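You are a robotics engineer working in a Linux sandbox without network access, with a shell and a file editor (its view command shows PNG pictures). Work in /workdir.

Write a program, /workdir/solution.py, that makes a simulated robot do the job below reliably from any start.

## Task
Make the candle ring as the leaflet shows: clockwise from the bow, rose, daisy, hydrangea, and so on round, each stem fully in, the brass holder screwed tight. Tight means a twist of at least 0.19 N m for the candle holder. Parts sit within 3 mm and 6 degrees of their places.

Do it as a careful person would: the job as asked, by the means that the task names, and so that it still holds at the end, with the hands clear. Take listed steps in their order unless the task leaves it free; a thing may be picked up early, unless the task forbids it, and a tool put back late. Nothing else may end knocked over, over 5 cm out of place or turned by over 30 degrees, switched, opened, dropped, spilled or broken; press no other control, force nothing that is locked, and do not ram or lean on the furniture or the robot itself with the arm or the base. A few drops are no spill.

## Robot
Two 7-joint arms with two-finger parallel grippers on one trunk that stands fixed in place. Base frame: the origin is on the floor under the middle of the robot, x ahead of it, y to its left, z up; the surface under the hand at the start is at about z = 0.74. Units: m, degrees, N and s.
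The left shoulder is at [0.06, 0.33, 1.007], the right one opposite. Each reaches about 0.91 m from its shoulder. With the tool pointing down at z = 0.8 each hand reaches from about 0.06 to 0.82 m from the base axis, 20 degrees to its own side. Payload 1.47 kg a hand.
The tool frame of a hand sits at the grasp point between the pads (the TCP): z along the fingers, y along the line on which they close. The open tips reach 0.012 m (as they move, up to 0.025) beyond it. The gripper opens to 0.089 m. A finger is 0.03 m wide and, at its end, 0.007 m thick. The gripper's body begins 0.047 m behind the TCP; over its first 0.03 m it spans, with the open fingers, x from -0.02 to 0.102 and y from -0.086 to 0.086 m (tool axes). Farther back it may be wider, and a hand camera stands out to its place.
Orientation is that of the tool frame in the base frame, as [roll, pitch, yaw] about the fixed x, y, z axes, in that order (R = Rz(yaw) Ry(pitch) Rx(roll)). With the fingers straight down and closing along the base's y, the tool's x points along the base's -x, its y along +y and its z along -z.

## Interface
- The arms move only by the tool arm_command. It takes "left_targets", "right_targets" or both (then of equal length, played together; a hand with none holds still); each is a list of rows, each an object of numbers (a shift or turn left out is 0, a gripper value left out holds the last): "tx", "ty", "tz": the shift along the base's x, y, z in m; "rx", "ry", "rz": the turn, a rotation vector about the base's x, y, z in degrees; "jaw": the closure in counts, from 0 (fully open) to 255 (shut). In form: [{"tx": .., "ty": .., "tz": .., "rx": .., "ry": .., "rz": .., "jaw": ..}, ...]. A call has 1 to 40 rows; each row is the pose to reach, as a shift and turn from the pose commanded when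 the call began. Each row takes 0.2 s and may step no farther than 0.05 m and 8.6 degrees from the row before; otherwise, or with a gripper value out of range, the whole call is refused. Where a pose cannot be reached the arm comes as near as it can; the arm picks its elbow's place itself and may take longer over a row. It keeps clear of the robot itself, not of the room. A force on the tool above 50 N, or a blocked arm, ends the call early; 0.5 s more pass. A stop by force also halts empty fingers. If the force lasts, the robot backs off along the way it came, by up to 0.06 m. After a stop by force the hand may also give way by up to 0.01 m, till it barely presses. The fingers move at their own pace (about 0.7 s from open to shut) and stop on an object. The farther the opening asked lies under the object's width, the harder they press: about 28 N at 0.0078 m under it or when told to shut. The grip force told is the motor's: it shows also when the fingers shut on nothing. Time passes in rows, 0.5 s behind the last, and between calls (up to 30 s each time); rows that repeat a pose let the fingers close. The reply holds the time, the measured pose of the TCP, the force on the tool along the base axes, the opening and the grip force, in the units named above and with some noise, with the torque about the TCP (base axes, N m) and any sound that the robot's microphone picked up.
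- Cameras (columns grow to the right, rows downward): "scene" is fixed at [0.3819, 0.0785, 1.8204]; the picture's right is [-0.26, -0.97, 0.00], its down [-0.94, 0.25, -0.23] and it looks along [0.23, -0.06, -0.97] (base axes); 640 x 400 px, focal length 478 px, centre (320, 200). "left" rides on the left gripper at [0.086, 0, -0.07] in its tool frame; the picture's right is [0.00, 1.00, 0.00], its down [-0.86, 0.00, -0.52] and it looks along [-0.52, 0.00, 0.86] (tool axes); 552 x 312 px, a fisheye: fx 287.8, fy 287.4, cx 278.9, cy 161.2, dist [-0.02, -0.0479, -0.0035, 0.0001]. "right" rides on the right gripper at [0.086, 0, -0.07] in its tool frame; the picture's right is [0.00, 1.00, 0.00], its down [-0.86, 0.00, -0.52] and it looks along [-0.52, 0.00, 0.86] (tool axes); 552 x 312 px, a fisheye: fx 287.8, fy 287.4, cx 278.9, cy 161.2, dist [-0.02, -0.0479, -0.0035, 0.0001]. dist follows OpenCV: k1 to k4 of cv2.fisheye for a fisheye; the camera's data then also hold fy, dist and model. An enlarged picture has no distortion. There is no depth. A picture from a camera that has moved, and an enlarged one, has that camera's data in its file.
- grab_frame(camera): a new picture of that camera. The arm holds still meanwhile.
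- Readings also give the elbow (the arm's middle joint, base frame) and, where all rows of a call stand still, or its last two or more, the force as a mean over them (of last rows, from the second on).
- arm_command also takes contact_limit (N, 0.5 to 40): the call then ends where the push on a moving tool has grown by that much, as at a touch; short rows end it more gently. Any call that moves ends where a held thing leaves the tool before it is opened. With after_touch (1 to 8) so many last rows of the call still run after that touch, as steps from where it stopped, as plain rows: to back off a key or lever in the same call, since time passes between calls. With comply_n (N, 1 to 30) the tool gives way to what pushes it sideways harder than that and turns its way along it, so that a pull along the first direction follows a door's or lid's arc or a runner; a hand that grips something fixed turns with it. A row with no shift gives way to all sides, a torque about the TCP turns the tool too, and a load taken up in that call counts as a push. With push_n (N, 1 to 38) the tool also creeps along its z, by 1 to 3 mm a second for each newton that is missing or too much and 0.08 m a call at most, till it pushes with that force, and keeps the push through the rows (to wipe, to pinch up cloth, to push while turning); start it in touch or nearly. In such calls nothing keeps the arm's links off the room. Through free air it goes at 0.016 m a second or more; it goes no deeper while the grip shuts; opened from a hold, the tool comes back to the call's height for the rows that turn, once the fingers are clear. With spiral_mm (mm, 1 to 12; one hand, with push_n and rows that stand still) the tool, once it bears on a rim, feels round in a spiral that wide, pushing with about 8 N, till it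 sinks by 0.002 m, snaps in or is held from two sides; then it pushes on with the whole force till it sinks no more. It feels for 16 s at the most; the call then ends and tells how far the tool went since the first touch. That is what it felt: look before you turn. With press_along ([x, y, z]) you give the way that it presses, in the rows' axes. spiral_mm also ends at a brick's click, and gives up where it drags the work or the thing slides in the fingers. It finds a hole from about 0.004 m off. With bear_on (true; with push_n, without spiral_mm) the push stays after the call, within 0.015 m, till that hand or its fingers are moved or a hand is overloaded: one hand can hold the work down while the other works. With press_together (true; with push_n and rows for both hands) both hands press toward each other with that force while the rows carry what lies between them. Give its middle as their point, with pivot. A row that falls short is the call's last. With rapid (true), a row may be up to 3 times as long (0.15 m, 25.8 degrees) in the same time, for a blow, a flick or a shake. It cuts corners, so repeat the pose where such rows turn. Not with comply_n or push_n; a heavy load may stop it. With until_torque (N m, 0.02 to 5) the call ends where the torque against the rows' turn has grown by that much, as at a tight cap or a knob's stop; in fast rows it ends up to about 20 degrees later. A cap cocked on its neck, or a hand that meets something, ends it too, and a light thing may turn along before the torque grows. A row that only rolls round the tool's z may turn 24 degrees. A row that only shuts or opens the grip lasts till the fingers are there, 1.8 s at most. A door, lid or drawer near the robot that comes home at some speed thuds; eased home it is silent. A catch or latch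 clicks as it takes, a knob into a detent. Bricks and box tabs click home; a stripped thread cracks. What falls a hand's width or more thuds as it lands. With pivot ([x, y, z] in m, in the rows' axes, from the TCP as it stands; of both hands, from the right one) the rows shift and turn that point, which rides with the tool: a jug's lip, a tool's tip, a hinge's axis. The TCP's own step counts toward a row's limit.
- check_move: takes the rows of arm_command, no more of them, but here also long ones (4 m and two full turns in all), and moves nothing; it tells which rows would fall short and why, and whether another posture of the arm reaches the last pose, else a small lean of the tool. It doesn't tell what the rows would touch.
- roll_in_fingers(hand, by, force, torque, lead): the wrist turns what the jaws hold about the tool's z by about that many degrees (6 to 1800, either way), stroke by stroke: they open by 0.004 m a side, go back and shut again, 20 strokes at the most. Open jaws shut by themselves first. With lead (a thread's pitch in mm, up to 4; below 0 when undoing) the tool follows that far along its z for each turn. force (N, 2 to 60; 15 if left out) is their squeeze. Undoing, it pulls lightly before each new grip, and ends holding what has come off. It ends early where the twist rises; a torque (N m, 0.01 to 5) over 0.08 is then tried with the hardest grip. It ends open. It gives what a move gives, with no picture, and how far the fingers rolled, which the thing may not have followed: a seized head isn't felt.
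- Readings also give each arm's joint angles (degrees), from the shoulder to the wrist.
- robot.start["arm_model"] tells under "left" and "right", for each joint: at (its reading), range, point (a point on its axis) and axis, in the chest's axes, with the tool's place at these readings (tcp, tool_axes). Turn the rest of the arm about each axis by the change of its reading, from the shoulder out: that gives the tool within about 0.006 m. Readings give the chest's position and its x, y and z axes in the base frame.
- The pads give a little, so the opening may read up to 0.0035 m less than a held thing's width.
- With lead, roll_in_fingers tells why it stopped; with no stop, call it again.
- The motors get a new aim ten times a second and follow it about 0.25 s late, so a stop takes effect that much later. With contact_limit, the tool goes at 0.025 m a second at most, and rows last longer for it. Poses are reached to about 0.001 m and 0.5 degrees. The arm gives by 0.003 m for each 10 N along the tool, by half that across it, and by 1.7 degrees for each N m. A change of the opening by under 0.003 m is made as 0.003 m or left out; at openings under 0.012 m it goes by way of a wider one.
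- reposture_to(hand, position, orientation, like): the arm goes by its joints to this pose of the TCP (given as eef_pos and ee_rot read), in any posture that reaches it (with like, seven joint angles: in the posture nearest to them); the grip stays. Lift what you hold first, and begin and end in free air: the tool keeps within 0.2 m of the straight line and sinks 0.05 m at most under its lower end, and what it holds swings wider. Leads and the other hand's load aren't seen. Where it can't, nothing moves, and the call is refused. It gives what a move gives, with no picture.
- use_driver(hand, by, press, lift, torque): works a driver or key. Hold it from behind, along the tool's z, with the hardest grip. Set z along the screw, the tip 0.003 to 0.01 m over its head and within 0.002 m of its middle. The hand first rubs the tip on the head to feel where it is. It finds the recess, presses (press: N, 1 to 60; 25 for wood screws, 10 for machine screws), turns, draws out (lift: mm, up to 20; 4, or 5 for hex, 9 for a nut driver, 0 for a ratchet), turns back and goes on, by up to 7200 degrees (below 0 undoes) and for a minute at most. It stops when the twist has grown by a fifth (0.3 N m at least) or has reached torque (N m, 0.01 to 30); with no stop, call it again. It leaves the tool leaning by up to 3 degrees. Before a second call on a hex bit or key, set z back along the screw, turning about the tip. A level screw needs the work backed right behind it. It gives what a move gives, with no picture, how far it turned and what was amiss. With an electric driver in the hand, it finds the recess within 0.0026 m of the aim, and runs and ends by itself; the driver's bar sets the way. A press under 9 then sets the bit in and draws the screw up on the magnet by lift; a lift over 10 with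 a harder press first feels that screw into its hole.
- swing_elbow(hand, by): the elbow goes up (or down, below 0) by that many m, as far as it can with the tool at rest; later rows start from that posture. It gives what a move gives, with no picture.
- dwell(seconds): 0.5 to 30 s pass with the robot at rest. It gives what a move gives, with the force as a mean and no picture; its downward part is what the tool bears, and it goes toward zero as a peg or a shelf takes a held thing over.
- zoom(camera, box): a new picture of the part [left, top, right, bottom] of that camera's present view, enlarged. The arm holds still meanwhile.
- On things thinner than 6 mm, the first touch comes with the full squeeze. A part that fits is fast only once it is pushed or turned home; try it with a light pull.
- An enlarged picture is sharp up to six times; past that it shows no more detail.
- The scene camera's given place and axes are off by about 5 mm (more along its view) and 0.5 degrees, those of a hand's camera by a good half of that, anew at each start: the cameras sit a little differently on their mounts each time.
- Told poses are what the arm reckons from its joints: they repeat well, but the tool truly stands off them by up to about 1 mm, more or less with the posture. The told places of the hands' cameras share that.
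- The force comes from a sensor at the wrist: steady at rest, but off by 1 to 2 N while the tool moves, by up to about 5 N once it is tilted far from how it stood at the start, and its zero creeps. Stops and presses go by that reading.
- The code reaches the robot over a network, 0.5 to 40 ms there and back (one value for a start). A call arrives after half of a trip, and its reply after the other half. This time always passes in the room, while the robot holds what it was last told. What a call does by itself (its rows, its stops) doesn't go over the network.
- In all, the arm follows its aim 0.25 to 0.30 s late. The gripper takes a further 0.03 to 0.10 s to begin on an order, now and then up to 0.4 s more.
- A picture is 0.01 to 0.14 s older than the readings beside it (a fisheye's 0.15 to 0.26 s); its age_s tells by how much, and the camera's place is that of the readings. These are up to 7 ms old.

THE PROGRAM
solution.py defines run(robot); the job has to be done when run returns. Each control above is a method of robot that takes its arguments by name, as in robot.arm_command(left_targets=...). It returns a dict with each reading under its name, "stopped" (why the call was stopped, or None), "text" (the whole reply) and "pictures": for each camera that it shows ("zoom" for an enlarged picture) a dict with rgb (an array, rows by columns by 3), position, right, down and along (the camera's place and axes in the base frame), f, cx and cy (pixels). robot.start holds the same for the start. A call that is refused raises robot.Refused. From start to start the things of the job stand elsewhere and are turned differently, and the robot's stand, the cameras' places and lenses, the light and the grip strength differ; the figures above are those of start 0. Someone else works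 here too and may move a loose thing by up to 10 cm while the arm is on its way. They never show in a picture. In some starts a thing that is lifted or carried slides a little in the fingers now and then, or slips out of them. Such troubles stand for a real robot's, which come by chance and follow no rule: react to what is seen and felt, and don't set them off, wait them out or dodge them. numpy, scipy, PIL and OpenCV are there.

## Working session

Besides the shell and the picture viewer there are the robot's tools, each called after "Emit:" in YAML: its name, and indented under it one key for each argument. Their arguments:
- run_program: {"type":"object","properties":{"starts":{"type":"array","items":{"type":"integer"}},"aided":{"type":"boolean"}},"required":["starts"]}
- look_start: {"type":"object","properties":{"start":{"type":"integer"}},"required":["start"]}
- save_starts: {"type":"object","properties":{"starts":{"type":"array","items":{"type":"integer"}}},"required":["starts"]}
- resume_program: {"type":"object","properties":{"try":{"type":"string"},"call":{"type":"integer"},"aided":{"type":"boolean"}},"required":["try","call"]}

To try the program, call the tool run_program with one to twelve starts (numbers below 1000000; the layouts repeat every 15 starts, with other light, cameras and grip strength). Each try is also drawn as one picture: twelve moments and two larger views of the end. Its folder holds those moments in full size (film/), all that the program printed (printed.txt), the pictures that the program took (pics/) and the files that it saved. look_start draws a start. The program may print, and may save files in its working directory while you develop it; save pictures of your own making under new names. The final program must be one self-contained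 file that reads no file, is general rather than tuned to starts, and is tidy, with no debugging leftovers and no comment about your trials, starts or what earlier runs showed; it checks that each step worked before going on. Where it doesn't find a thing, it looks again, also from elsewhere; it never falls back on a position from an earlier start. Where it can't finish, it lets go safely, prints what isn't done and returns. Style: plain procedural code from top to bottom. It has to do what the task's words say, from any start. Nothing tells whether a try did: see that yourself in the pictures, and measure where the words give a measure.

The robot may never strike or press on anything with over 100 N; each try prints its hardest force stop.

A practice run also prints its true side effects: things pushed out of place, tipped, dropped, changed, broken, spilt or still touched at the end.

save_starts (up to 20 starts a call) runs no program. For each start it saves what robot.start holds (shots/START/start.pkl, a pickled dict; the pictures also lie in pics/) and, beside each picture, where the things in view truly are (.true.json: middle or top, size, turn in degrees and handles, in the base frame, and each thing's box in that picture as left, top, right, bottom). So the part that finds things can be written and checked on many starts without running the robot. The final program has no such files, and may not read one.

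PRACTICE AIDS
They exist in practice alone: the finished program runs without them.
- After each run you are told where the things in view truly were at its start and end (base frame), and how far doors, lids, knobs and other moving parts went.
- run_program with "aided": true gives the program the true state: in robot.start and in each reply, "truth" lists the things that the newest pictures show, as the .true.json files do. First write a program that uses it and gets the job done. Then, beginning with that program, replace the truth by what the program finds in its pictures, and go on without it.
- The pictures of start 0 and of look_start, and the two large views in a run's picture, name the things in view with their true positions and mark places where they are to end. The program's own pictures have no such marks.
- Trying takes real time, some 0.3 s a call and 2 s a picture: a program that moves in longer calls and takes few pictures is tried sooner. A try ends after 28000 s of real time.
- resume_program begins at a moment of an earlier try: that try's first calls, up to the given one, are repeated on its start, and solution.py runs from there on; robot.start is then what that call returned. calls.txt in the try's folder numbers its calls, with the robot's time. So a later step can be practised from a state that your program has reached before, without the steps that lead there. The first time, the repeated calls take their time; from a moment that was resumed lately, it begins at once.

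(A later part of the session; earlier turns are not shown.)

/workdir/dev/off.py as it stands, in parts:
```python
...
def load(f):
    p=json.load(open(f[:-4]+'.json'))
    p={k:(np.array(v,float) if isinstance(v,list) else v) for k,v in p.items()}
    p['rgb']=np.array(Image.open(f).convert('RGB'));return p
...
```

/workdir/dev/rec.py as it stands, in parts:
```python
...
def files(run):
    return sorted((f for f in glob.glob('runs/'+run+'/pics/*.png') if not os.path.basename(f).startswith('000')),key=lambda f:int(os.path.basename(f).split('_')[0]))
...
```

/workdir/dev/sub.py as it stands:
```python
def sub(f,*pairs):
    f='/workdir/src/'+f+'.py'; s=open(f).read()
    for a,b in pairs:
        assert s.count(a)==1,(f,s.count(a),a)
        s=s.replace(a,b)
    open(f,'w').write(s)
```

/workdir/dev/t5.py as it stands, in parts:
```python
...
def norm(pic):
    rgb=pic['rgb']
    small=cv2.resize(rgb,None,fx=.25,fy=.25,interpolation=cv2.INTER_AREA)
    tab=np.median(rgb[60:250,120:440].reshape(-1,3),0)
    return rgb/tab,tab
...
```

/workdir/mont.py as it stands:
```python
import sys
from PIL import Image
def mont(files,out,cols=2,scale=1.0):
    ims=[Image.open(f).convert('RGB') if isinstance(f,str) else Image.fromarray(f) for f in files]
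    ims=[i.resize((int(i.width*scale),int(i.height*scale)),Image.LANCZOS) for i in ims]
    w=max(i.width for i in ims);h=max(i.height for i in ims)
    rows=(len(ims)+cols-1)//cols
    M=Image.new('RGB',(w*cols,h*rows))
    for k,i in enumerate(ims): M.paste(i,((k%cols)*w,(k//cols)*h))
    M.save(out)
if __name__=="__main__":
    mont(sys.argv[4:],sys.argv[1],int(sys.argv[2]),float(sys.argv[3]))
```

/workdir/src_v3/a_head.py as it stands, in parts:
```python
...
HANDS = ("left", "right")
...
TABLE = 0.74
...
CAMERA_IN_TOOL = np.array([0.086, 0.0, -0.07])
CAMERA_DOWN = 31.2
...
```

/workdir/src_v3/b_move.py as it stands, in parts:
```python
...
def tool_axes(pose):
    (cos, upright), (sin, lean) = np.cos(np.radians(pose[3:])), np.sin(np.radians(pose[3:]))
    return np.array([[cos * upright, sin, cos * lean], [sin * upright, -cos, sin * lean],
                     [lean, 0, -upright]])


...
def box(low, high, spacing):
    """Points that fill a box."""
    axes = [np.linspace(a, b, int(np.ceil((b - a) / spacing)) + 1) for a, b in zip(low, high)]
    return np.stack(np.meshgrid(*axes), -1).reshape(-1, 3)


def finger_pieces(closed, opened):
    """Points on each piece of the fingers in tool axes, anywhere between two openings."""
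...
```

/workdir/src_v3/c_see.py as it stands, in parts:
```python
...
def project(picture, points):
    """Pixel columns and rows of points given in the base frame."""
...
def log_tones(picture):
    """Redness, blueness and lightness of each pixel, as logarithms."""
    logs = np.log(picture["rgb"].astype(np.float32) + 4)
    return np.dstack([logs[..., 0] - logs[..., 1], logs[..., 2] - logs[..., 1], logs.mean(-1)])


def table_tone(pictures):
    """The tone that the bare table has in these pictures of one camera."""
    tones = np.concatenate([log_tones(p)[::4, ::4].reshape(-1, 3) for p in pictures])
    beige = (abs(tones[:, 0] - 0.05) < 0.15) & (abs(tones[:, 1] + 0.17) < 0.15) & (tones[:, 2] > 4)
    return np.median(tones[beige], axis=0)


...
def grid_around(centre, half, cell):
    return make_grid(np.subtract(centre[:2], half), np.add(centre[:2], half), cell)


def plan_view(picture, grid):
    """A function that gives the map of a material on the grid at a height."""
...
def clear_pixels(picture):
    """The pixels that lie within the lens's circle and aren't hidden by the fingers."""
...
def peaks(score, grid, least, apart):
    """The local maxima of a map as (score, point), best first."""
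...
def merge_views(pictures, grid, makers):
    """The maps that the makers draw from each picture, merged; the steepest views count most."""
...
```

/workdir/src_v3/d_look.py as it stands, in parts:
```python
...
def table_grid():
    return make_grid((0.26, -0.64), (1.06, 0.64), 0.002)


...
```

Emit:
run_program:
  starts: [100,101,102,103,104,105,106,107,108,109,110,111]

```text
start 100: the program ran to its end; ended at 761 s after 452 calls; force stops 0; side effects: none; picture: runs/030_start100/film.png
truly, at the start (base frame, m): moss ring base middle [0.66, 0.07, 0.756], turned -90.0 degrees; daisy pick middle [0.504, 0.247, 0.763], turned 31.0 degrees; rose pick middle [0.897, 0.352, 0.763], turned -47.0 degrees; hydrangea pick middle [0.637, 0.342, 0.764], turned -88.0 degrees; bow pick middle [0.561, 0.251, 0.763], turned 80.0 degrees; rose pick middle [0.84, 0.269, 0.763], turned -170.0 degrees; daisy pick middle [0.508, 0.36, 0.763], turned 139.0 degrees; hydrangea pick middle [0.838, 0.321, 0.763], turned 80.0 degrees; rose pick middle [0.615, -0.08, 0.763], turned 9.0 degrees; hydrangea pick middle [0.68, -0.177, 0.764], turned -94.0 degrees; daisy pick middle [0.427, -0.077, 0.763], turned 154.0 degrees; daisy pick middle [0.468, -0.152, 0.763], turned 160.0 degrees; hydrangea pick middle [0.626, -0.323, 0.763], turned -71.0 degrees; rose pick middle [0.598, -0.27, 0.763], turned -88.0 degrees; battery candle middle [0.463, 0.146, 0.778], turned -121.0 degrees; candle chimney middle [0.564, -0.161, 0.784], turned -78.0 degrees
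truly, at the end (base frame, m): moss ring base middle [0.656, 0.064, 0.756], turned -87.0 degrees; daisy pick middle [0.719, 0.125, 0.776], turned 22.0 degrees; rose pick middle [0.742, 0.046, 0.776], turned -68.0 degrees; hydrangea pick middle [0.642, 0.151, 0.776], turned -81.0 degrees; bow pick middle [0.568, 0.06, 0.776], turned 63.0 degrees; rose pick middle [0.684, 0.147, 0.776], turned -131.0 degrees; daisy pick middle [0.603, 0.134, 0.776], turned 171.0 degrees; hydrangea pick middle [0.741, 0.089, 0.776], turned 7.0 degrees; rose pick middle [0.649, -0.024, 0.776], turned 18.0 degrees; hydrangea pick middle [0.58, 0.019, 0.776], turned 18.0 degrees; daisy pick middle [0.609, -0.011, 0.776], turned 120.0 degrees; daisy pick middle [0.724, 0.008, 0.776], turned -169.0 degrees; hydrangea pick middle [0.691, -0.018, 0.776], turned -56.0 degrees; rose pick middle [0.577, 0.101, 0.776], turned -11.0 degrees; battery candle middle [0.656, 0.064, 0.806], turned -121.0 degrees; candle chimney middle [0.656, 0.064, 0.812], turned -62.0 degrees
The candle ring is made.

start 101: the program ran to its end; ended at 894 s after 530 calls; force stops 0; side effects: none; picture: runs/030_start101/film.png
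truly, at the start (base frame, m): moss ring base middle [0.663, 0.026, 0.756], turned -179.0 degrees; daisy pick middle [0.753, 0.49, 0.763], turned -146.0 degrees; rose pick middle [0.481, 0.011, 0.763], turned -91.0 degrees; hydrangea pick middle [0.554, 0.471, 0.763], turned -21.0 degrees; bow pick middle [0.904, 0.239, 0.763], turned -110.0 degrees; rose pick middle [0.796, 0.285, 0.763], turned 171.0 degrees; daisy pick middle [0.6, 0.232, 0.763], turned -144.0 degrees; hydrangea pick middle [0.457, 0.174, 0.763], turned 178.0 degrees; rose pick middle [0.465, -0.183, 0.763], turned 57.0 degrees; hydrangea pick middle [0.464, -0.106, 0.763], turned 149.0 degrees; daisy pick middle [0.563, -0.2, 0.763], turned 129.0 degrees; daisy pick middle [0.718, -0.139, 0.764], turned -84.0 degrees; hydrangea pick middle [0.723, -0.195, 0.764], turned -84.0 degrees; rose pick middle [0.816, -0.164, 0.763], turned 63.0 degrees; battery candle middle [0.547, 0.359, 0.778], turned -67.0 degrees; candle chimney middle [0.558, -0.346, 0.784], turned -67.0 degrees
truly, at the end (base frame, m): moss ring base middle [0.662, 0.024, 0.756], turned -180.0 degrees; daisy pick middle [0.735, 0.074, 0.776], turned 171.0 degrees; rose pick middle [0.59, 0.074, 0.776], turned -75.0 degrees; hydrangea pick middle [0.75, 0.035, 0.776], turned -118.0 degrees; bow pick middle [0.575, 0.034, 0.776], turned 35.0 degrees; rose pick middle [0.703, 0.102, 0.776], turned 159.0 degrees; daisy pick middle [0.621, 0.102, 0.776], turned -109.0 degrees; hydrangea pick middle [0.662, 0.112, 0.776], turned -159.0 degrees; rose pick middle [0.642, -0.062, 0.776], turned 63.0 degrees; hydrangea pick middle [0.58, -0.008, 0.776], turned -132.0 degrees; daisy pick middle [0.721, -0.042, 0.776], turned 158.0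 degrees; daisy pick middle [0.604, -0.043, 0.776], turned -149.0 degrees; hydrangea pick middle [0.684, -0.062, 0.776], turned -79.0 degrees; rose pick middle [0.745, -0.007, 0.776], turned 74.0 degrees; battery candle middle [0.663, 0.023, 0.806], turned -82.0 degrees; candle chimney middle [0.663, 0.023, 0.812], turned -40.0 degrees
The candle ring is made.

start 102: the program ran to its end; ended at 674 s after 429 calls; force stops 0; side effects: none; picture: runs/030_start102/film.png
truly, at the start (base frame, m): moss ring base middle [0.683, 0.028, 0.756], turned -2.0 degrees; daisy pick middle [0.793, 0.204, 0.763], turned 16.0 degrees; rose pick middle [0.419, 0.237, 0.763], turned 34.0 degrees; hydrangea pick middle [0.658, 0.444, 0.763], turned -176.0 degrees; bow pick middle [0.568, 0.213, 0.763], turned 90.0 degrees; rose pick middle [0.564, 0.329, 0.763], turned 36.0 degrees; daisy pick middle [0.509, 0.132, 0.763], turned 9.0 degrees; hydrangea pick middle [0.784, 0.414, 0.763], turned -30.0 degrees; rose pick middle [0.536, -0.249, 0.763], turned 95.0 degrees; hydrangea pick middle [0.507, -0.025, 0.763], turned -85.0 degrees; daisy pick middle [0.793, -0.219, 0.763], turned -21.0 degrees; daisy pick middle [0.794, -0.122, 0.763], turned 1.0 degrees; hydrangea pick middle [0.723, -0.214, 0.764], turned -90.0 degrees; rose pick middle [0.591, -0.254, 0.763], turned -101.0 degrees; battery candle middle [0.78, 0.311, 0.778], turned -98.0 degrees; candle chimney middle [0.679, -0.396, 0.784], turned 105.0 degrees
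truly, at the end (base frame, m): moss ring base middle [0.683, 0.028, 0.756], turned -3.0 degrees; daisy pick middle [0.745, 0.092, 0.776], turned 5.0 degrees; rose pick middle [0.708, 0.112, 0.776], turned 26.0 degrees; hydrangea pick middle [0.608, -0.018, 0.776], turned 115.0 degrees; bow pick middle [0.596, 0.022, 0.776], turned 73.0 degrees; rose pick middle [0.77, 0.014, 0.776], turned 13.0 degrees; daisy pick middle [0.628, 0.097, 0.776], turned 69.0 degrees; hydrangea pick middle [0.767, 0.056, 0.776], turned -109.0 degrees; rose pick middle [0.603, 0.063, 0.776], turned 147.0 degrees; hydrangea pick middle [0.667, 0.114, 0.776], turned -36.0 degrees; daisy pick middle [0.638, -0.048, 0.776], turned -30.0 degrees; daisy pick middle [0.753, -0.025, 0.776], turned 44.0 degrees; hydrangea pick middle [0.721, -0.052, 0.776], turned -80.0 degrees; rose pick middle [0.68, -0.06, 0.776], turned -81.0 degrees; battery candle middle [0.684, 0.028, 0.806], turned -122.0 degrees; candle chimney middle [0.684, 0.027, 0.812], turned 142.0 degrees
The candle ring is made.

start 103: the program ran to its end; ended at 720 s after 441 calls; force stops 0; side effects: none; picture: runs/030_start103/film.png
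truly, at the start (base frame, m): moss ring base middle [0.67, 0.032, 0.756], turned -91.0 degrees; daisy pick middle [0.572, 0.428, 0.763], turned 62.0 degrees; rose pick middle [0.589, 0.336, 0.763], turned 151.0 degrees; hydrangea pick middle [0.478, 0.288, 0.763], turned -11.0 degrees; bow pick middle [0.802, 0.32, 0.763], turned 59.0 degrees; rose pick middle [0.564, 0.188, 0.763], turned 110.0 degrees; daisy pick middle [0.813, 0.233, 0.763], turned 84.0 degrees; hydrangea pick middle [0.748, 0.46, 0.763], turned -96.0 degrees; rose pick middle [0.537, -0.312, 0.763], turned 41.0 degrees; hydrangea pick middle [0.734, -0.363, 0.763], turned -75.0 degrees; daisy pick middle [0.487, -0.077, 0.763], turned 86.0 degrees; daisy pick middle [0.489, 0.0, 0.763], turned -122.0 degrees; hydrangea pick middle [0.403, -0.175, 0.763], turned -123.0 degrees; rose pick middle [0.89, -0.266, 0.763], turned -37.0 degrees; battery candle middle [0.479, 0.226, 0.778], turned 71.0 degrees; candle chimney middle [0.598, -0.155, 0.784], turned -72.0 degrees
truly, at the end (base frame, m): moss ring base middle [0.667, 0.034, 0.756], turned -89.0 degrees; daisy pick middle [0.616, 0.105, 0.776], turned 85.0 degrees; rose pick middle [0.589, 0.073, 0.776], turned 62.0 degrees; hydrangea pick middle [0.654, 0.121, 0.776], turned 44.0 degrees; bow pick middle [0.58, 0.032, 0.776], turned 30.0 degrees; rose pick middle [0.697, 0.116, 0.776], turned 113.0 degrees; daisy pick middle [0.732, 0.093, 0.776], turned 59.0 degrees; hydrangea pick middle [0.752, 0.056, 0.776], turned -180.0 degrees; rose pick middle [0.658, -0.053, 0.776], turned 69.0 degrees; hydrangea pick middle [0.701, -0.048, 0.776], turned -57.0 degrees; daisy pick middle [0.735, -0.023, 0.776], turned 109.0 degrees; daisy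 pick middle [0.619, -0.04, 0.776], turned -121.0 degrees; hydrangea pick middle [0.59, -0.009, 0.776], turned -32.0 degrees; rose pick middle [0.753, 0.014, 0.776], turned -19.0 degrees; battery candle middle [0.667, 0.034, 0.806], turned 60.0 degrees; candle chimney middle [0.668, 0.033, 0.812], turned -59.0 degrees
The candle ring is made.

start 104: the program ran to its end; ended at 673 s after 414 calls; force stops 0; side effects: none; picture: runs/030_start104/film.png
truly, at the start (base frame, m): moss ring base middle [0.674, 0.016, 0.756], turned -89.0 degrees; daisy pick middle [0.502, 0.151, 0.763], turned -58.0 degrees; rose pick middle [0.506, 0.338, 0.763], turned -8.0 degrees; hydrangea pick middle [0.47, 0.015, 0.763], turned 115.0 degrees; bow pick middle [0.577, -0.144, 0.763], turned 11.0 degrees; rose pick middle [0.786, 0.208, 0.763], turned 160.0 degrees; daisy pick middle [0.572, 0.386, 0.763], turned 40.0 degrees; hydrangea pick middle [0.59, 0.179, 0.763], turned 132.0 degrees; rose pick middle [0.643, -0.379, 0.763], turned -166.0 degrees; hydrangea pick middle [0.543, -0.338, 0.763], turned 14.0 degrees; daisy pick middle [0.487, -0.318, 0.763], turned 88.0 degrees; daisy pick middle [0.506, -0.227, 0.763], turned 120.0 degrees; hydrangea pick middle [0.783, -0.147, 0.763], turned 136.0 degrees; rose pick middle [0.83, -0.22, 0.763], turned 18.0 degrees; battery candle middle [0.456, 0.262, 0.778], turned 70.0 degrees; candle chimney middle [0.589, -0.232, 0.784], turned 131.0 degrees
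truly, at the end (base frame, m): moss ring base middle [0.675, 0.016, 0.756], turned -89.0 degrees; daisy pick middle [0.624, 0.088, 0.776], turned 2.0 degrees; rose pick middle [0.597, 0.056, 0.776], turned -98.0 degrees; hydrangea pick middle [0.76, 0.039, 0.776], turned 79.0 degrees; bow pick middle [0.588, 0.014, 0.776], turned -3.0 degrees; rose pick middle [0.705, 0.099, 0.776], turned 153.0 degrees; daisy pick middle [0.74, 0.076, 0.776], turned 11.0 degrees; hydrangea pick middle [0.663, 0.103, 0.776], turned 156.0 degrees; rose pick middle [0.666, -0.072, 0.776], turned -138.0 degrees; hydrangea pick middle [0.599, -0.027, 0.776], turned 129.0 degrees; daisy pick middle [0.627, -0.058, 0.776], turned 87.0 degrees; daisy pick middle [0.742, -0.042, 0.776], turned 159.0 degrees; hydrangea pick middle [0.708, -0.066, 0.776], turned 142.0 degrees; rose pick middle [0.761, -0.004, 0.776], turned 37.0 degrees; battery candle middle [0.676, 0.016, 0.806], turned 58.0 degrees; candle chimney middle [0.675, 0.017, 0.812], turned 152.0 degrees
The candle ring is made.

start 105: the program ran to its end; ended at 1000 s after 576 calls; force stops 0; side effects: none; picture: runs/030_start105/film.png
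truly, at the start (base frame, m): moss ring base middle [0.655, 0.033, 0.756], turned -88.0 degrees; daisy pick middle [0.516, 0.269, 0.763], turned 85.0 degrees; rose pick middle [0.587, 0.344, 0.763], turned 25.0 degrees; hydrangea pick middle [0.658, 0.441, 0.763], turned 72.0 degrees; bow pick middle [0.494, 0.011, 0.763], turned -5.0 degrees; rose pick middle [0.817, 0.096, 0.763], turned -99.0 degrees; daisy pick middle [0.858, 0.331, 0.763], turned -130.0 degrees; hydrangea pick middle [0.501, 0.185, 0.763], turned 37.0 degrees; rose pick middle [0.816, -0.055, 0.763], turned -49.0 degrees; hydrangea pick middle [0.591, -0.358, 0.763], turned 174.0 degrees; daisy pick middle [0.449, -0.239, 0.763], turned -48.0 degrees; daisy pick middle [0.773, -0.277, 0.763], turned 26.0 degrees; hydrangea pick middle [0.696, -0.194, 0.764], turned -79.0 degrees; rose pick middle [0.477, -0.298, 0.763], turned 61.0 degrees; battery candle middle [0.573, 0.208, 0.778], turned 16.0 degrees; candle chimney middle [0.701, -0.39, 0.784], turned 95.0 degrees
truly, at the end (base frame, m): moss ring base middle [0.656, 0.034, 0.756], turned -88.0 degrees; daisy pick middle [0.604, 0.104, 0.776], turned 127.0 degrees; rose pick middle [0.685, 0.117, 0.776], turned 6.0 degrees; hydrangea pick middle [0.643, 0.121, 0.776], turned 90.0 degrees; bow pick middle [0.568, 0.031, 0.776], turned 26.0 degrees; rose pick middle [0.742, 0.015, 0.776], turned -105.0 degrees; daisy pick middle [0.72, 0.094, 0.776], turned -167.0 degrees; hydrangea pick middle [0.74, 0.058, 0.776], turned -18.0 degrees; rose pick middle [0.648, -0.054, 0.776], turned -48.0 degrees; hydrangea pick middle [0.58, -0.009, 0.776], turned -61.0 degrees; daisy pick middle [0.608, -0.04, 0.776], turned -60.0 degrees; daisy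 pick middle [0.724, -0.023, 0.776], turned 73.0 degrees; hydrangea pick middle [0.69, -0.047, 0.776], turned -67.0 degrees; rose pick middle [0.577, 0.072, 0.776], turned 109.0 degrees; battery candle middle [0.655, 0.033, 0.806], turned 7.0 degrees; candle chimney middle [0.656, 0.034, 0.812], turned 133.0 degrees
The candle ring is made.

start 106: the program ran to its end; ended at 716 s after 449 calls; force stops 0; side effects: none; picture: runs/030_start106/film.png
truly, at the start (base frame, m): moss ring base middle [0.704, 0.057, 0.756], turned -94.0 degrees; daisy pick middle [0.854, 0.508, 0.763], turned -49.0 degrees; rose pick middle [0.634, 0.27, 0.763], turned 26.0 degrees; hydrangea pick middle [0.558, 0.334, 0.763], turned 111.0 degrees; bow pick middle [0.659, 0.394, 0.763], turned -67.0 degrees; rose pick middle [0.488, 0.35, 0.763], turned 45.0 degrees; daisy pick middle [0.894, 0.307, 0.763], turned -132.0 degrees; hydrangea pick middle [0.625, 0.484, 0.763], turned 179.0 degrees; rose pick middle [0.454, -0.214, 0.763], turned -49.0 degrees; hydrangea pick middle [0.728, -0.34, 0.763], turned 166.0 degrees; daisy pick middle [0.799, -0.32, 0.763], turned -44.0 degrees; daisy pick middle [0.655, -0.315, 0.763], turned -172.0 degrees; hydrangea pick middle [0.556, -0.181, 0.763], turned 32.0 degrees; rose pick middle [0.538, -0.028, 0.763], turned 96.0 degrees; battery candle middle [0.5, 0.172, 0.778], turned 155.0 degrees; candle chimney middle [0.639, -0.141, 0.784], turned 177.0 degrees
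truly, at the end (base frame, m): moss ring base middle [0.704, 0.057, 0.756], turned -94.0 degrees; daisy pick middle [0.659, 0.133, 0.776], turned -19.0 degrees; rose pick middle [0.741, 0.136, 0.776], turned 14.0 degrees; hydrangea pick middle [0.79, 0.071, 0.776], turned 37.0 degrees; bow pick middle [0.616, 0.063, 0.776], turned -99.0 degrees; rose pick middle [0.629, 0.103, 0.776], turned -45.0 degrees; daisy pick middle [0.774, 0.11, 0.776], turned -170.0 degrees; hydrangea pick middle [0.699, 0.144, 0.776], turned 168.0 degrees; rose pick middle [0.687, -0.03, 0.776], turned -44.0 degrees; hydrangea pick middle [0.729, -0.027, 0.776], turned -176.0 degrees; daisy pick middle [0.766, -0.006, 0.776], turned 3.0 degrees; daisy pick middle [0.649, -0.012, 0.776], turned -178.0 degrees; hydrangea pick middle [0.624, 0.021, 0.776], turned 129.0 degrees; rose pick middle [0.788, 0.029, 0.776], turned 111.0 degrees; battery candle middle [0.704, 0.056, 0.806], turned 148.0 degrees; candle chimney middle [0.703, 0.056, 0.812], turned -171.0 degrees
The candle ring is made.

start 107: the program ran to its end; ended at 873 s after 493 calls; force stops 0; side effects: none; picture: runs/030_start107/film.png
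truly, at the start (base frame, m): moss ring base middle [0.672, 0.107, 0.756], turned -93.0 degrees; daisy pick middle [0.822, 0.382, 0.763], turned 90.0 degrees; rose pick middle [0.55, 0.339, 0.763], turned 63.0 degrees; hydrangea pick middle [0.576, 0.27, 0.763], turned 81.0 degrees; bow pick middle [0.481, 0.194, 0.763], turned -109.0 degrees; rose pick middle [0.534, 0.506, 0.763], turned -125.0 degrees; daisy pick middle [0.421, 0.225, 0.763], turned 17.0 degrees; hydrangea pick middle [0.606, 0.456, 0.763], turned 66.0 degrees; rose pick middle [0.834, -0.152, 0.763], turned -40.0 degrees; hydrangea pick middle [0.509, 0.088, 0.763], turned 60.0 degrees; daisy pick middle [0.43, -0.023, 0.763], turned -126.0 degrees; daisy pick middle [0.577, -0.06, 0.763], turned 112.0 degrees; hydrangea pick middle [0.511, -0.114, 0.763], turned 67.0 degrees; rose pick middle [0.785, -0.282, 0.763], turned -47.0 degrees; battery candle middle [0.801, 0.48, 0.778], turned 134.0 degrees; candle chimney middle [0.603, -0.237, 0.784], turned 90.0 degrees
truly, at the end (base frame, m): moss ring base middle [0.67, 0.108, 0.756], turned -92.0 degrees; daisy pick middle [0.733, 0.046, 0.776], turned -175.0 degrees; rose pick middle [0.594, 0.152, 0.776], turned -26.0 degrees; hydrangea pick middle [0.756, 0.125, 0.776], turned 8.0 degrees; bow pick middle [0.583, 0.111, 0.776], turned -114.0 degrees; rose pick middle [0.705, 0.188, 0.776], turned -152.0 degrees; daisy pick middle [0.618, 0.037, 0.776], turned 7.0 degrees; hydrangea pick middle [0.663, 0.195, 0.776], turned 58.0 degrees; rose pick middle [0.754, 0.083, 0.776], turned -21.0 degrees; hydrangea pick middle [0.59, 0.07, 0.776], turned 23.0 degrees; daisy pick middle [0.738, 0.163, 0.776], turned -111.0 degrees; daisy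 pick middle [0.623, 0.182, 0.776], turned 179.0 degrees; hydrangea pick middle [0.698, 0.025, 0.776], turned 61.0 degrees; rose pick middle [0.656, 0.021, 0.776], turned -21.0 degrees; battery candle middle [0.67, 0.107, 0.806], turned 115.0 degrees; candle chimney middle [0.67, 0.107, 0.812], turned 151.0 degrees
The candle ring is made.

start 108: the program ran to its end; ended at 2233 s after 1374 calls; force stops 0; side effects: none; picture: runs/030_start108/film.png
truly, at the start (base frame, m): moss ring base middle [0.708, -0.021, 0.756], turned -89.0 degrees; daisy pick middle [0.859, 0.267, 0.763], turned -28.0 degrees; rose pick middle [0.47, 0.088, 0.763], turned 137.0 degrees; hydrangea pick middle [0.619, 0.397, 0.763], turned 14.0 degrees; bow pick middle [0.487, -0.025, 0.763], turned -127.0 degrees; rose pick middle [0.721, 0.435, 0.763], turned 92.0 degrees; daisy pick middle [0.604, 0.292, 0.763], turned -84.0 degrees; hydrangea pick middle [0.773, 0.204, 0.764], turned -90.0 degrees; rose pick middle [0.641, -0.312, 0.763], turned 107.0 degrees; hydrangea pick middle [0.488, -0.119, 0.763], turned -164.0 degrees; daisy pick middle [0.519, -0.255, 0.763], turned 3.0 degrees; daisy pick middle [0.835, -0.206, 0.763], turned 50.0 degrees; hydrangea pick middle [0.649, -0.416, 0.763], turned -32.0 degrees; rose pick middle [0.874, -0.311, 0.763], turned -87.0 degrees; battery candle middle [0.605, 0.207, 0.778], turned 39.0 degrees; candle chimney middle [0.47, -0.187, 0.784], turned -14.0 degrees
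truly, at the end (base frame, m): moss ring base middle [0.707, -0.021, 0.756], turned -88.0 degrees; daisy pick middle [0.772, 0.039, 0.776], turned -52.0 degrees; rose pick middle [0.736, 0.062, 0.776], turned 141.0 degrees; hydrangea pick middle [0.619, 0.397, 0.763], turned 14.0 degrees; bow pick middle [0.62, -0.023, 0.776], turned -134.0 degrees; rose pick middle [0.629, 0.018, 0.776], turned -6.0 degrees; daisy pick middle [0.656, 0.05, 0.776], turned -17.0 degrees; hydrangea pick middle [0.773, 0.204, 0.764], turned -90.0 degrees; rose pick middle [0.699, -0.108, 0.776], turned 123.0 degrees; hydrangea pick middle [0.488, -0.119, 0.763], turned -164.0 degrees; daisy pick middle [0.519, -0.255, 0.763], turned 3.0 degrees; daisy pick middle [0.835, -0.206, 0.763], turned 50.0 degrees; hydrangea pick middle [0.649, -0.416, 0.763], turned -32.0 degrees; rose pick middle [0.793, -0.04, 0.776], turned -62.0 degrees; battery candle middle [0.605, 0.207, 0.778], turned 39.0 degrees; candle chimney middle [0.47, -0.187, 0.784], turned -14.0 degrees
Not done: not every daisy is in its place, so the later steps are left out.

start 109: the program ran to its end; ended at 681 s after 408 calls; force stops 0; side effects: none; picture: runs/030_start109/film.png
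truly, at the start (base frame, m): moss ring base middle [0.667, 0.063, 0.756], turned -87.0 degrees; daisy pick middle [0.603, 0.348, 0.763], turned 132.0 degrees; rose pick middle [0.853, 0.447, 0.763], turned 117.0 degrees; hydrangea pick middle [0.667, 0.304, 0.764], turned -90.0 degrees; bow pick middle [0.481, 0.226, 0.763], turned 134.0 degrees; rose pick middle [0.705, 0.491, 0.763], turned -143.0 degrees; daisy pick middle [0.606, 0.267, 0.763], turned -58.0 degrees; hydrangea pick middle [0.523, 0.323, 0.763], turned -125.0 degrees; rose pick middle [0.506, -0.03, 0.763], turned 166.0 degrees; hydrangea pick middle [0.366, -0.065, 0.763], turned -172.0 degrees; daisy pick middle [0.471, -0.258, 0.763], turned -121.0 degrees; daisy pick middle [0.5, 0.039, 0.763], turned -145.0 degrees; hydrangea pick middle [0.595, -0.129, 0.763], turned 6.0 degrees; rose pick middle [0.899, -0.118, 0.763], turned 148.0 degrees; battery candle middle [0.481, 0.169, 0.778], turned 7.0 degrees; candle chimney middle [0.556, -0.197, 0.784], turned -67.0 degrees
truly, at the end (base frame, m): moss ring base middle [0.666, 0.063, 0.756], turned -88.0 degrees; daisy pick middle [0.619, -0.011, 0.776], turned 102.0 degrees; rose pick middle [0.752, 0.046, 0.776], turned 111.0 degrees; hydrangea pick middle [0.652, 0.15, 0.776], turned -78.0 degrees; bow pick middle [0.578, 0.06, 0.776], turned 159.0 degrees; rose pick middle [0.694, 0.147, 0.776], turned -174.0 degrees; daisy pick middle [0.73, 0.124, 0.776], turned -75.0 degrees; hydrangea pick middle [0.59, 0.02, 0.776], turned 175.0 degrees; rose pick middle [0.587, 0.101, 0.776], turned 117.0 degrees; hydrangea pick middle [0.751, 0.087, 0.776], turned 170.0 degrees; daisy pick middle [0.734, 0.008, 0.776], turned -80.0 degrees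; daisy pick middle [0.613, 0.134, 0.776], turned -70.0 degrees; hydrangea pick middle [0.7, -0.017, 0.776], turned -30.0 degrees; rose pick middle [0.659, -0.025, 0.776], turned 165.0 degrees; battery candle middle [0.666, 0.062, 0.806], turned 2.0 degrees; candle chimney middle [0.666, 0.063, 0.812], turned -40.0 degrees
The candle ring is made.

start 110: the program ran to its end; ended at 682 s after 403 calls; force stops 0; side effects: none; picture: runs/030_start110/film.png
truly, at the start (base frame, m): moss ring base middle [0.693, 0.077, 0.756], turned -93.0 degrees; daisy pick middle [0.617, 0.34, 0.763], turned 90.0 degrees; rose pick middle [0.44, 0.249, 0.763], turned -22.0 degrees; hydrangea pick middle [0.52, 0.179, 0.763], turned -90.0 degrees; bow pick middle [0.549, 0.356, 0.763], turned 91.0 degrees; rose pick middle [0.669, 0.5, 0.763], turned -66.0 degrees; daisy pick middle [0.815, 0.345, 0.763], turned 150.0 degrees; hydrangea pick middle [0.732, 0.305, 0.764], turned -92.0 degrees; rose pick middle [0.411, -0.046, 0.763], turned -135.0 degrees; hydrangea pick middle [0.496, -0.038, 0.763], turned 6.0 degrees; daisy pick middle [0.581, -0.345, 0.763], turned 37.0 degrees; daisy pick middle [0.533, -0.101, 0.763], turned -78.0 degrees; hydrangea pick middle [0.603, -0.124, 0.763], turned 10.0 degrees; rose pick middle [0.535, -0.229, 0.763], turned 107.0 degrees; battery candle middle [0.576, 0.282, 0.778], turned 54.0 degrees; candle chimney middle [0.454, -0.177, 0.784], turned 19.0 degrees
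truly, at the end (base frame, m): moss ring base middle [0.693, 0.077, 0.756], turned -93.0 degrees; daisy pick middle [0.647, 0.151, 0.776], turned 120.0 degrees; rose pick middle [0.618, 0.122, 0.776], turned -102.0 degrees; hydrangea pick middle [0.614, 0.04, 0.776], turned -139.0 degrees; bow pick middle [0.606, 0.081, 0.776], turned 84.0 degrees; rose pick middle [0.729, 0.157, 0.776], turned -86.0 degrees; daisy pick middle [0.762, 0.132, 0.776], turned 114.0 degrees; hydrangea pick middle [0.687, 0.164, 0.776], turned -86.0 degrees; rose pick middle [0.778, 0.052, 0.776], turned -110.0 degrees; hydrangea pick middle [0.78, 0.094, 0.776], turned -26.0 degrees; daisy pick middle [0.641, 0.007, 0.776], turned 37.0 degrees; daisy pick middle [0.757, 0.016, 0.776], turned -55.0 degrees; hydrangea pick middle [0.721, -0.007, 0.776], turned 8.0 degrees; rose pick middle [0.679, -0.01, 0.776], turned 136.0 degrees; battery candle middle [0.693, 0.077, 0.806], turned 46.0 degrees; candle chimney middle [0.693, 0.077, 0.812], turned 54.0 degrees
The candle ring is made.

start 111: the program ran to its end; ended at 704 s after 430 calls; force stops 0; side effects: none; picture: runs/030_start111/film.png
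truly, at the start (base frame, m): moss ring base middle [0.666, 0.021, 0.756], turned -84.0 degrees; daisy pick middle [0.609, 0.367, 0.763], turned -178.0 degrees; rose pick middle [0.481, 0.107, 0.763], turned -102.0 degrees; hydrangea pick middle [0.556, 0.366, 0.763], turned 92.0 degrees; bow pick middle [0.842, 0.368, 0.763], turned 49.0 degrees; rose pick middle [0.595, 0.293, 0.763], turned 56.0 degrees; daisy pick middle [0.54, 0.223, 0.763], turned -77.0 degrees; hydrangea pick middle [0.495, 0.392, 0.763], turned 30.0 degrees; rose pick middle [0.428, -0.052, 0.763], turned 44.0 degrees; hydrangea pick middle [0.546, -0.23, 0.763], turned 85.0 degrees; daisy pick middle [0.491, 0.049, 0.763], turned 156.0 degrees; daisy pick middle [0.778, -0.368, 0.763], turned 143.0 degrees; hydrangea pick middle [0.438, -0.263, 0.763], turned -89.0 degrees; rose pick middle [0.485, -0.172, 0.763], turned -56.0 degrees; battery candle middle [0.604, 0.214, 0.778], turned -123.0 degrees; candle chimney middle [0.583, -0.311, 0.784], turned -111.0 degrees
truly, at the end (base frame, m): moss ring base middle [0.666, 0.021, 0.756], turned -85.0 degrees; daisy pick middle [0.623, -0.056, 0.776], turned 144.0 degrees; rose pick middle [0.689, 0.106, 0.776], turned -77.0 degrees; hydrangea pick middle [0.749, 0.049, 0.776], turned 14.0 degrees; bow pick middle [0.579, 0.013, 0.776], turned 16.0 degrees; rose pick middle [0.753, 0.008, 0.776], turned 44.0 degrees; daisy pick middle [0.727, 0.085, 0.776], turned -84.0 degrees; hydrangea pick middle [0.648, 0.107, 0.776], turned 35.0 degrees; rose pick middle [0.586, 0.055, 0.776], turned 75.0 degrees; hydrangea pick middle [0.704, -0.059, 0.776], turned 115.0 degrees; daisy pick middle [0.61, 0.088, 0.776], turned -125.0 degrees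; daisy pick middle [0.738, -0.031, 0.776], turned -152.0 degrees; hydrangea pick middle [0.593, -0.026, 0.776], turned -157.0 degrees; rose pick middle [0.664, -0.067, 0.776], turned -51.0 degrees; battery candle middle [0.666, 0.02, 0.806], turned -140.0 degrees; candle chimney middle [0.667, 0.021, 0.812], turned -83.0 degrees
The candle ring is made.
```

```bash
cd /workdir; md5sum solution.py; ls runs/030_start108 ; ls runs/030_start108/pics | grep png | wc -l; awk '{print $4}' runs/030_start108/calls.txt | sort | uniq -c; ls runs/030_start108/pics | grep png | sort -n | sed -n '50,110p' | tr '\n' ' '; grep -v -E "s (arm_command|reposture_to|dwell|zoom|grab_frame|check_move)$" runs/030_start108/calls.txt | head
```

```text
25933464205146d38b7021990bfb8277  solution.py
calls.txt
film
film.png
pics
printed.txt
solution.py
310
    855 arm_command
     92 check_move
     27 dwell
     48 grab_frame
     93 reposture_to
    259 zoom
282_zoom.png 285_zoom.png 289_zoom.png 293_zoom.png 299_zoom.png 303_left.png 304_right.png 307_left.png 308_right.png 310_left.png 311_right.png 313_left.png 314_right.png 319_zoom.png 321_zoom.png 324_zoom.png 337_zoom.png 339_zoom.png 342_zoom.png 345_zoom.png 347_zoom.png 349_zoom.png 354_zoom.png 356_zoom.png 358_zoom.png 374_zoom.png 376_zoom.png 378_zoom.png 392_zoom.png 394_zoom.png 396_zoom.png 410_zoom.png 412_zoom.png 414_zoom.png 430_zoom.png 432_zoom.png 434_zoom.png 450_zoom.png 452_zoom.png 454_zoom.png 470_zoom.png 472_zoom.png 474_zoom.png 477_zoom.png 479_zoom.png 481_zoom.png 486_zoom.png 488_zoom.png 490_zoom.png 493_zoom.png 498_left.png 499_right.png 501_left.png 502_right.png 504_left.png 505_right.png 507_left.png 508_right.png 513_zoom.png 515_zoom.png 517_zoom.png 
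```

View /workdir/runs/030_start108/film.png

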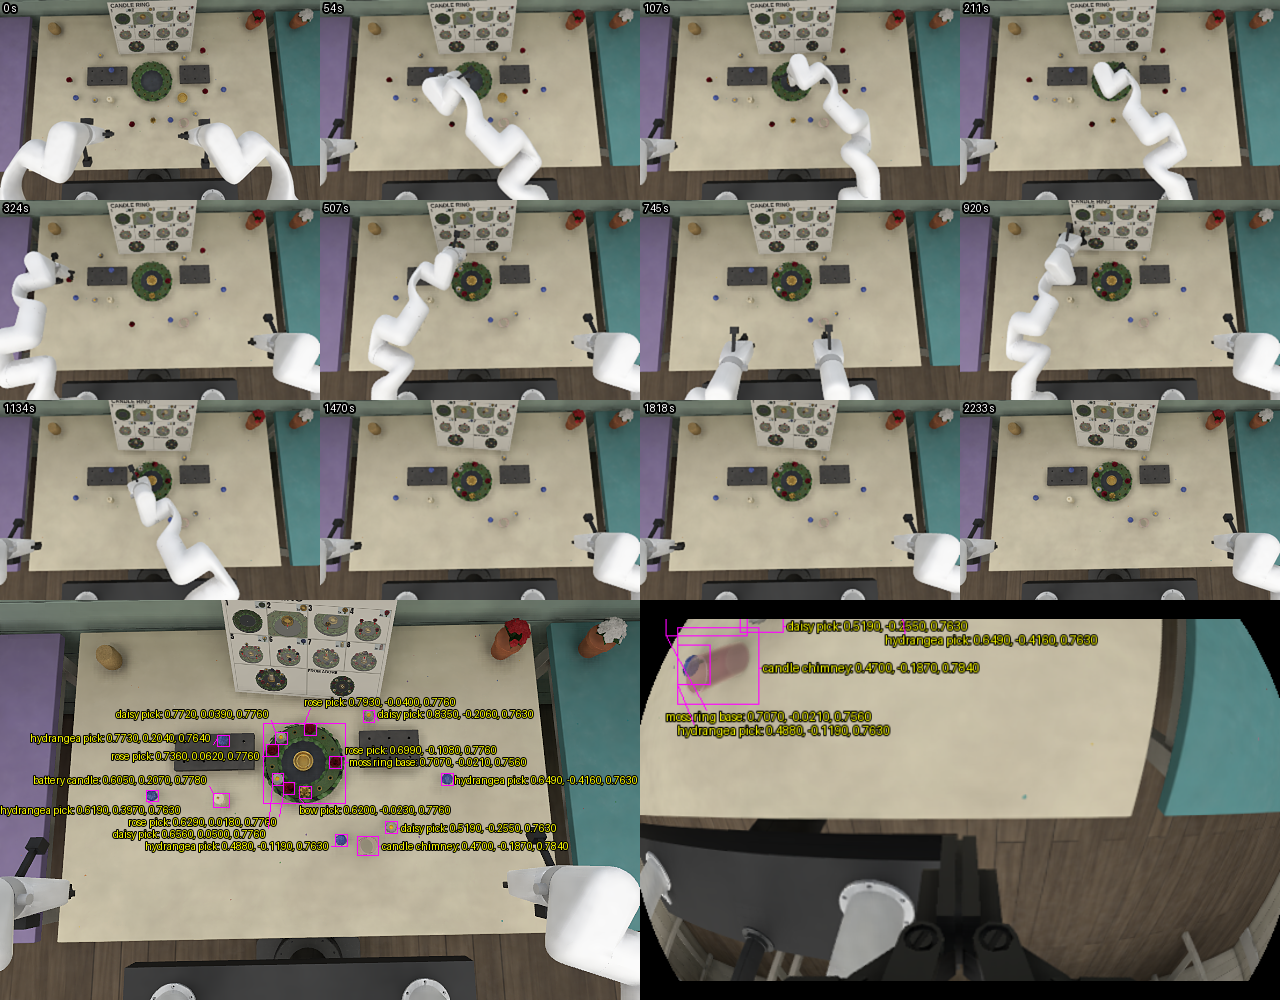

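```bash
cd /workdir; ls runs/030_start108/pics | sort -n | head -24 | tr '\n' ' '; cat runs/030_start108/pics/*7_right.json | head -c 900; echo; cat dev/off.py | head -50
```

```text
000_left.json 000_left.png 000_right.json 000_right.png 000_scene.json 000_scene.png 009_left.json 009_left.png 010_right.json 010_right.png 013_left.json 013_left.png 014_right.json 014_right.png 016_left.json 016_left.png 017_right.json 017_right.png 019_left.json 019_left.png 020_right.json 020_right.png 026_zoom.json 026_zoom.png {"position": [0.76, -0.4007, 1.1604], "right": [0.0026, -1.0, 0.002], "down": [-1.0, -0.0026, -0.0013], "along": [0.0013, -0.002, -1.0], "f": 287.8, "cx": 278.9, "cy": 161.2, "fy": 287.4, "dist": [-0.02, -0.0479, -0.0035, 0.0001], "model": "fisheye", "age_s": 0.242}{"position": [0.4397, -0.1606, 1.16], "right": [0.0022, -1.0, 0.0001], "down": [-1.0, -0.0021, 0.0037], "along": [-0.0037, -0.0001, -1.0], "f": 287.8, "cx": 278.9, "cy": 161.2, "fy": 287.4, "dist": [-0.02, -0.0479, -0.0035, 0.0001], "model": "fisheye", "age_s": 0.233}
import json,glob,os,pickle,sys
import numpy as np,cv2
from PIL import Image
np.set_printoptions(precision=4,suppress=True,linewidth=170)
def load(f):
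    p=json.load(open(f[:-4]+'.json'))
    p={k:(np.array(v,float) if isinstance(v,list) else v) for k,v in p.items()}
    p['rgb']=np.array(Image.open(f).convert('RGB'));return p
def ray(pic,u,v):
    d=pic['along']+(u-pic['cx'])/pic['f']*pic['right']+(v-pic['cy'])/pic['f']*pic['down'];return d/np.linalg.norm(d)
def hit(pic,u,v,z):
    d=ray(pic,u,v);return pic['position']+d*(z-pic['position'][2])/d[2]
def draw(pic,circles,sc=3,crop=None):
    from base import proj
    im=cv2.resize(pic['rgb'],None,fx=sc,fy=sc,interpolation=cv2.INTER_CUBIC)
    a=np.linspace(0,2*np.pi,40)
    for x,y,z,r in circles:
        uv=(proj(pic,np.stack([x+r*np.cos(a),y+r*np.sin(a),z+0*a],1))+0.5)*sc-0.5
        for p in uv: cv2.circle(im,tuple(int(round(c)) for c in p),1,(255,0,255),-1)
    if crop: im=im[crop[1]*sc:crop[3]*sc,crop[0]*sc:crop[2]*sc]
    return im
```

```bash
cd /workdir; cat > dev/t34.py <<'E'
import sys; sys.path.insert(0,'dev')
from rec import *
def survey_pics(run,k=0):
    F=[f for f in files(run) if 'zoom' not in f][8*k:8*k+8]; P=[]
    for f in F:
        p=load(f); p['hand']='left' if 'left' in f else 'right'
        tool=tool_axes((0,0,0,0,CAMERA_DOWN)); tcp=p['position']-tool@CAMERA_IN_TOOL
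        p['tool']=tool; p['fingers']=[x@tool.T+tcp for x in finger_pieces(0,0)]; P.append(p)
    T={h:table_tone([p for p in P if p['hand']==h]) for h in HANDS}
    for p in P: p['table']=T[p['hand']]
    return P
if __name__=='__main__':
    P=survey_pics('030_start108'); print(P[0]['table'],P[1]['table'])
    grid=table_grid(); m=merge_views(P,grid,dict(d=partial(likeness,'daisy')))['d']
    print([(round(float(s),2),np.round(p,3)) for s,p in peaks(m,grid,.1,.03)][:8])
    ims=[]
    for at in ((.859,.267),(.604,.292),(.519,-.255),(.835,-.206)):
        p=min(P,key=lambda p:np.linalg.norm(p['position'][:2]-at)); g=grid_around(at,.03,.0003); L=plan_view(p,g)
        px=project(p,np.dstack([g['points'],np.full(g['points'].shape[:2],.784)])).astype(np.float32)
        rgb=cv2.remap(p['rgb'],px,None,cv2.INTER_LINEAR); t=cv2.remap(np.float32(log_tones(p)-p['table']),px,None,cv2.INTER_LINEAR)
        r=np.linalg.norm(g['points']-at,axis=-1); print(at,p['hand'],'petal',np.percentile(t[(r>.009)&(r<.013)],[20,50,80],axis=0).T.round(2).tolist(),'mid',np.median(t[r<.004],axis=0))
        ims.append(np.vstack([rgb]+[np.uint8(np.dstack([L(n,.784)*255]*3)) for n in ('gold','petal')]))
    Image.fromarray(np.hstack(ims)).save('pics/a.png')
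E
python3 dev/t34.py
```

```text
[ 0.0639 -0.1309  5.1029] [ 0.0247 -0.2796  4.3752]
[(0.93, array([0.608, 0.294])), (0.92, array([0.863, 0.269])), (0.23, array([0.907, 0.059]))]
(0.859, 0.267) left petal [[-0.02, -0.0, 0.02], [-0.01, 0.02, 0.05], [-0.47, -0.37, -0.27]] mid [ 0.1391 -0.4326 -0.45  ]
(0.604, 0.292) left petal [[-0.02, -0.01, 0.01], [-0.0, 0.03, 0.06], [-0.49, -0.31, -0.21]] mid [ 0.1391 -0.5207 -0.3551]
(0.519, -0.255) right petal [[0.01, 0.01, 0.04], [-0.1, -0.06, -0.03], [0.52, 0.67, 0.73]] mid [ 0.0963 -0.2793  0.5926]
(0.835, -0.206) right petal [[-0.0, 0.01, 0.02], [-0.08, -0.06, -0.03], [0.25, 0.47, 0.56]] mid [ 0.1573 -0.5731  0.4154]
```

View /workdir/pics/a.png

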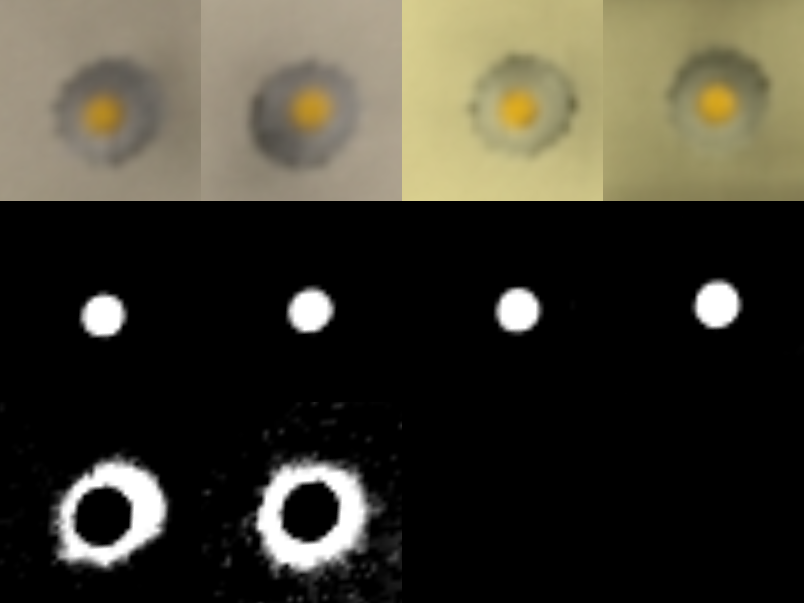

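```bash
cd /workdir; python3 - <<'E'
import sys; sys.path.insert(0,'dev')
from sub import sub
sub('c_see',('''    tones = np.concatenate([log_tones(p)[::4, ::4].reshape(-1, 3) for p in pictures])
    beige = (abs(tones[:, 0] - 0.05) < 0.15) & (abs(tones[:, 1] + 0.17) < 0.15) & (tones[:, 2] > 4)
    return np.median(tones[beige], axis=0)
''','''    points, tones = box((0.34, -0.56, TABLE), (0.8, 0.56, TABLE), 0.008), []
    for picture in pictures:
        pixels = project(picture, points[None]).astype(np.float32)
        seen = cv2.remap(clear_pixels(picture), pixels, None, cv2.INTER_NEAREST) > 0
        tones.append(cv2.remap(log_tones(picture), pixels, None, cv2.INTER_LINEAR)[seen])
    tones = np.concatenate(tones)
    bare = np.all(abs(tones - np.median(tones, axis=0)) < [0.1, 0.1, 0.6], axis=1)
    return np.median(tones[bare], axis=0)
'''))
E
cat > dev/t35.py <<'E'
import sys; sys.path.insert(0,'dev')
from t34 import *
def old(pictures):
    tones = np.concatenate([log_tones(p)[::4, ::4].reshape(-1, 3) for p in pictures])
    beige = (abs(tones[:, 0] - 0.05) < 0.15) & (abs(tones[:, 1] + 0.17) < 0.15) & (tones[:, 2] > 4)
    return np.median(tones[beige], axis=0)
RUNS={}
for d in sorted(glob.glob('runs/0[123]*')):
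    r=d[5:]
    if int(r[:3])>=14 and len([f for f in files(r) if 'zoom' not in f])>=8 and r[:3]!='017': RUNS.setdefault(int(r.split('start')[1]),r)
if __name__=='__main__':
    A=[];Dd=[]
    for s,r in RUNS.items():
        P=survey_pics(r)
        for h in HANDS:
            Q=[p for p in P if p['hand']==h]; o=old(Q); A.append(Q[0]['table']); Dd.append(Q[0]['table']-o)
            if abs(Dd[-1][:2]).max()>0.012: print(r,h,A[-1],Dd[-1])
    print(len(A)); print(np.percentile(A,[0,5,50,95,100],axis=0)); print(np.percentile(Dd,[0,5,50,95,100],axis=0))
E
python3 dev/t35.py
```

```text
030_start108 right [ 0.0458 -0.359   5.2179] [ 0.0211 -0.0794  0.8428]
88
[[-0.0496 -0.359   4.933 ]
 [-0.0153 -0.1814  5.0638]
 [ 0.0476 -0.149   5.1479]
 [ 0.0823 -0.0963  5.2626]
 [ 0.1031 -0.0794  5.2783]]
[[-0.0008 -0.0794 -0.0138]
 [ 0.     -0.0012  0.0081]
 [ 0.0008 -0.0001  0.0252]
 [ 0.0017  0.0008  0.0519]
 [ 0.0211  0.0013  0.8428]]
```

```bash
cd /workdir; python3 dev/t34.py | head -2
```

```text
[ 0.064  -0.13    5.1395] [ 0.0458 -0.359   5.2179]
[(0.94, array([0.608, 0.294])), (0.93, array([0.863, 0.269])), (0.87, array([ 0.836, -0.203])), (0.8, array([ 0.521, -0.252])), (0.27, array([0.906, 0.059]))]
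```

Emit:
save_starts:
  starts: [1000,1001,1002,1003,1004,1005,1006,1007,1008,1009,1010,1011,1012,1013,1014,1015,1016,1017,1018,1019]

```text
shots/1000: start.pkl, pics/000_scene.true.json, pics/000_right.true.json, pics/000_left.true.json
shots/1001: start.pkl, pics/000_scene.true.json, pics/000_right.true.json, pics/000_left.true.json
shots/1002: start.pkl, pics/000_scene.true.json, pics/000_right.true.json, pics/000_left.true.json
shots/1003: start.pkl, pics/000_scene.true.json, pics/000_right.true.json, pics/000_left.true.json
shots/1004: start.pkl, pics/000_scene.true.json, pics/000_right.true.json, pics/000_left.true.json
shots/1005: start.pkl, pics/000_scene.true.json, pics/000_right.true.json, pics/000_left.true.json
shots/1006: start.pkl, pics/000_scene.true.json, pics/000_right.true.json, pics/000_left.true.json
shots/1007: start.pkl, pics/000_scene.true.json, pics/000_right.true.json, pics/000_left.true.json
shots/1008: start.pkl, pics/000_scene.true.json, pics/000_right.true.json, pics/000_left.true.json
shots/1009: start.pkl, pics/000_scene.true.json, pics/000_right.true.json, pics/000_left.true.json
shots/1010: start.pkl, pics/000_scene.true.json, pics/000_right.true.json, pics/000_left.true.json
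shots/1011: start.pkl, pics/000_scene.true.json, pics/000_right.true.json, pics/000_left.true.json
shots/1012: start.pkl, pics/000_scene.true.json, pics/000_right.true.json, pics/000_left.true.json
shots/1013: start.pkl, pics/000_scene.true.json, pics/000_right.true.json, pics/000_left.true.json
shots/1014: start.pkl, pics/000_scene.true.json, pics/000_right.true.json, pics/000_left.true.json
shots/1015: start.pkl, pics/000_scene.true.json, pics/000_right.true.json, pics/000_left.true.json
shots/1016: start.pkl, pics/000_scene.true.json, pics/000_right.true.json, pics/000_left.true.json
shots/1017: start.pkl, pics/000_scene.true.json, pics/000_right.true.json, pics/000_left.true.json
shots/1018: start.pkl, pics/000_scene.true.json, pics/000_right.true.json, pics/000_left.true.json
shots/1019: start.pkl, pics/000_scene.true.json, pics/000_right.true.json, pics/000_left.true.json
```

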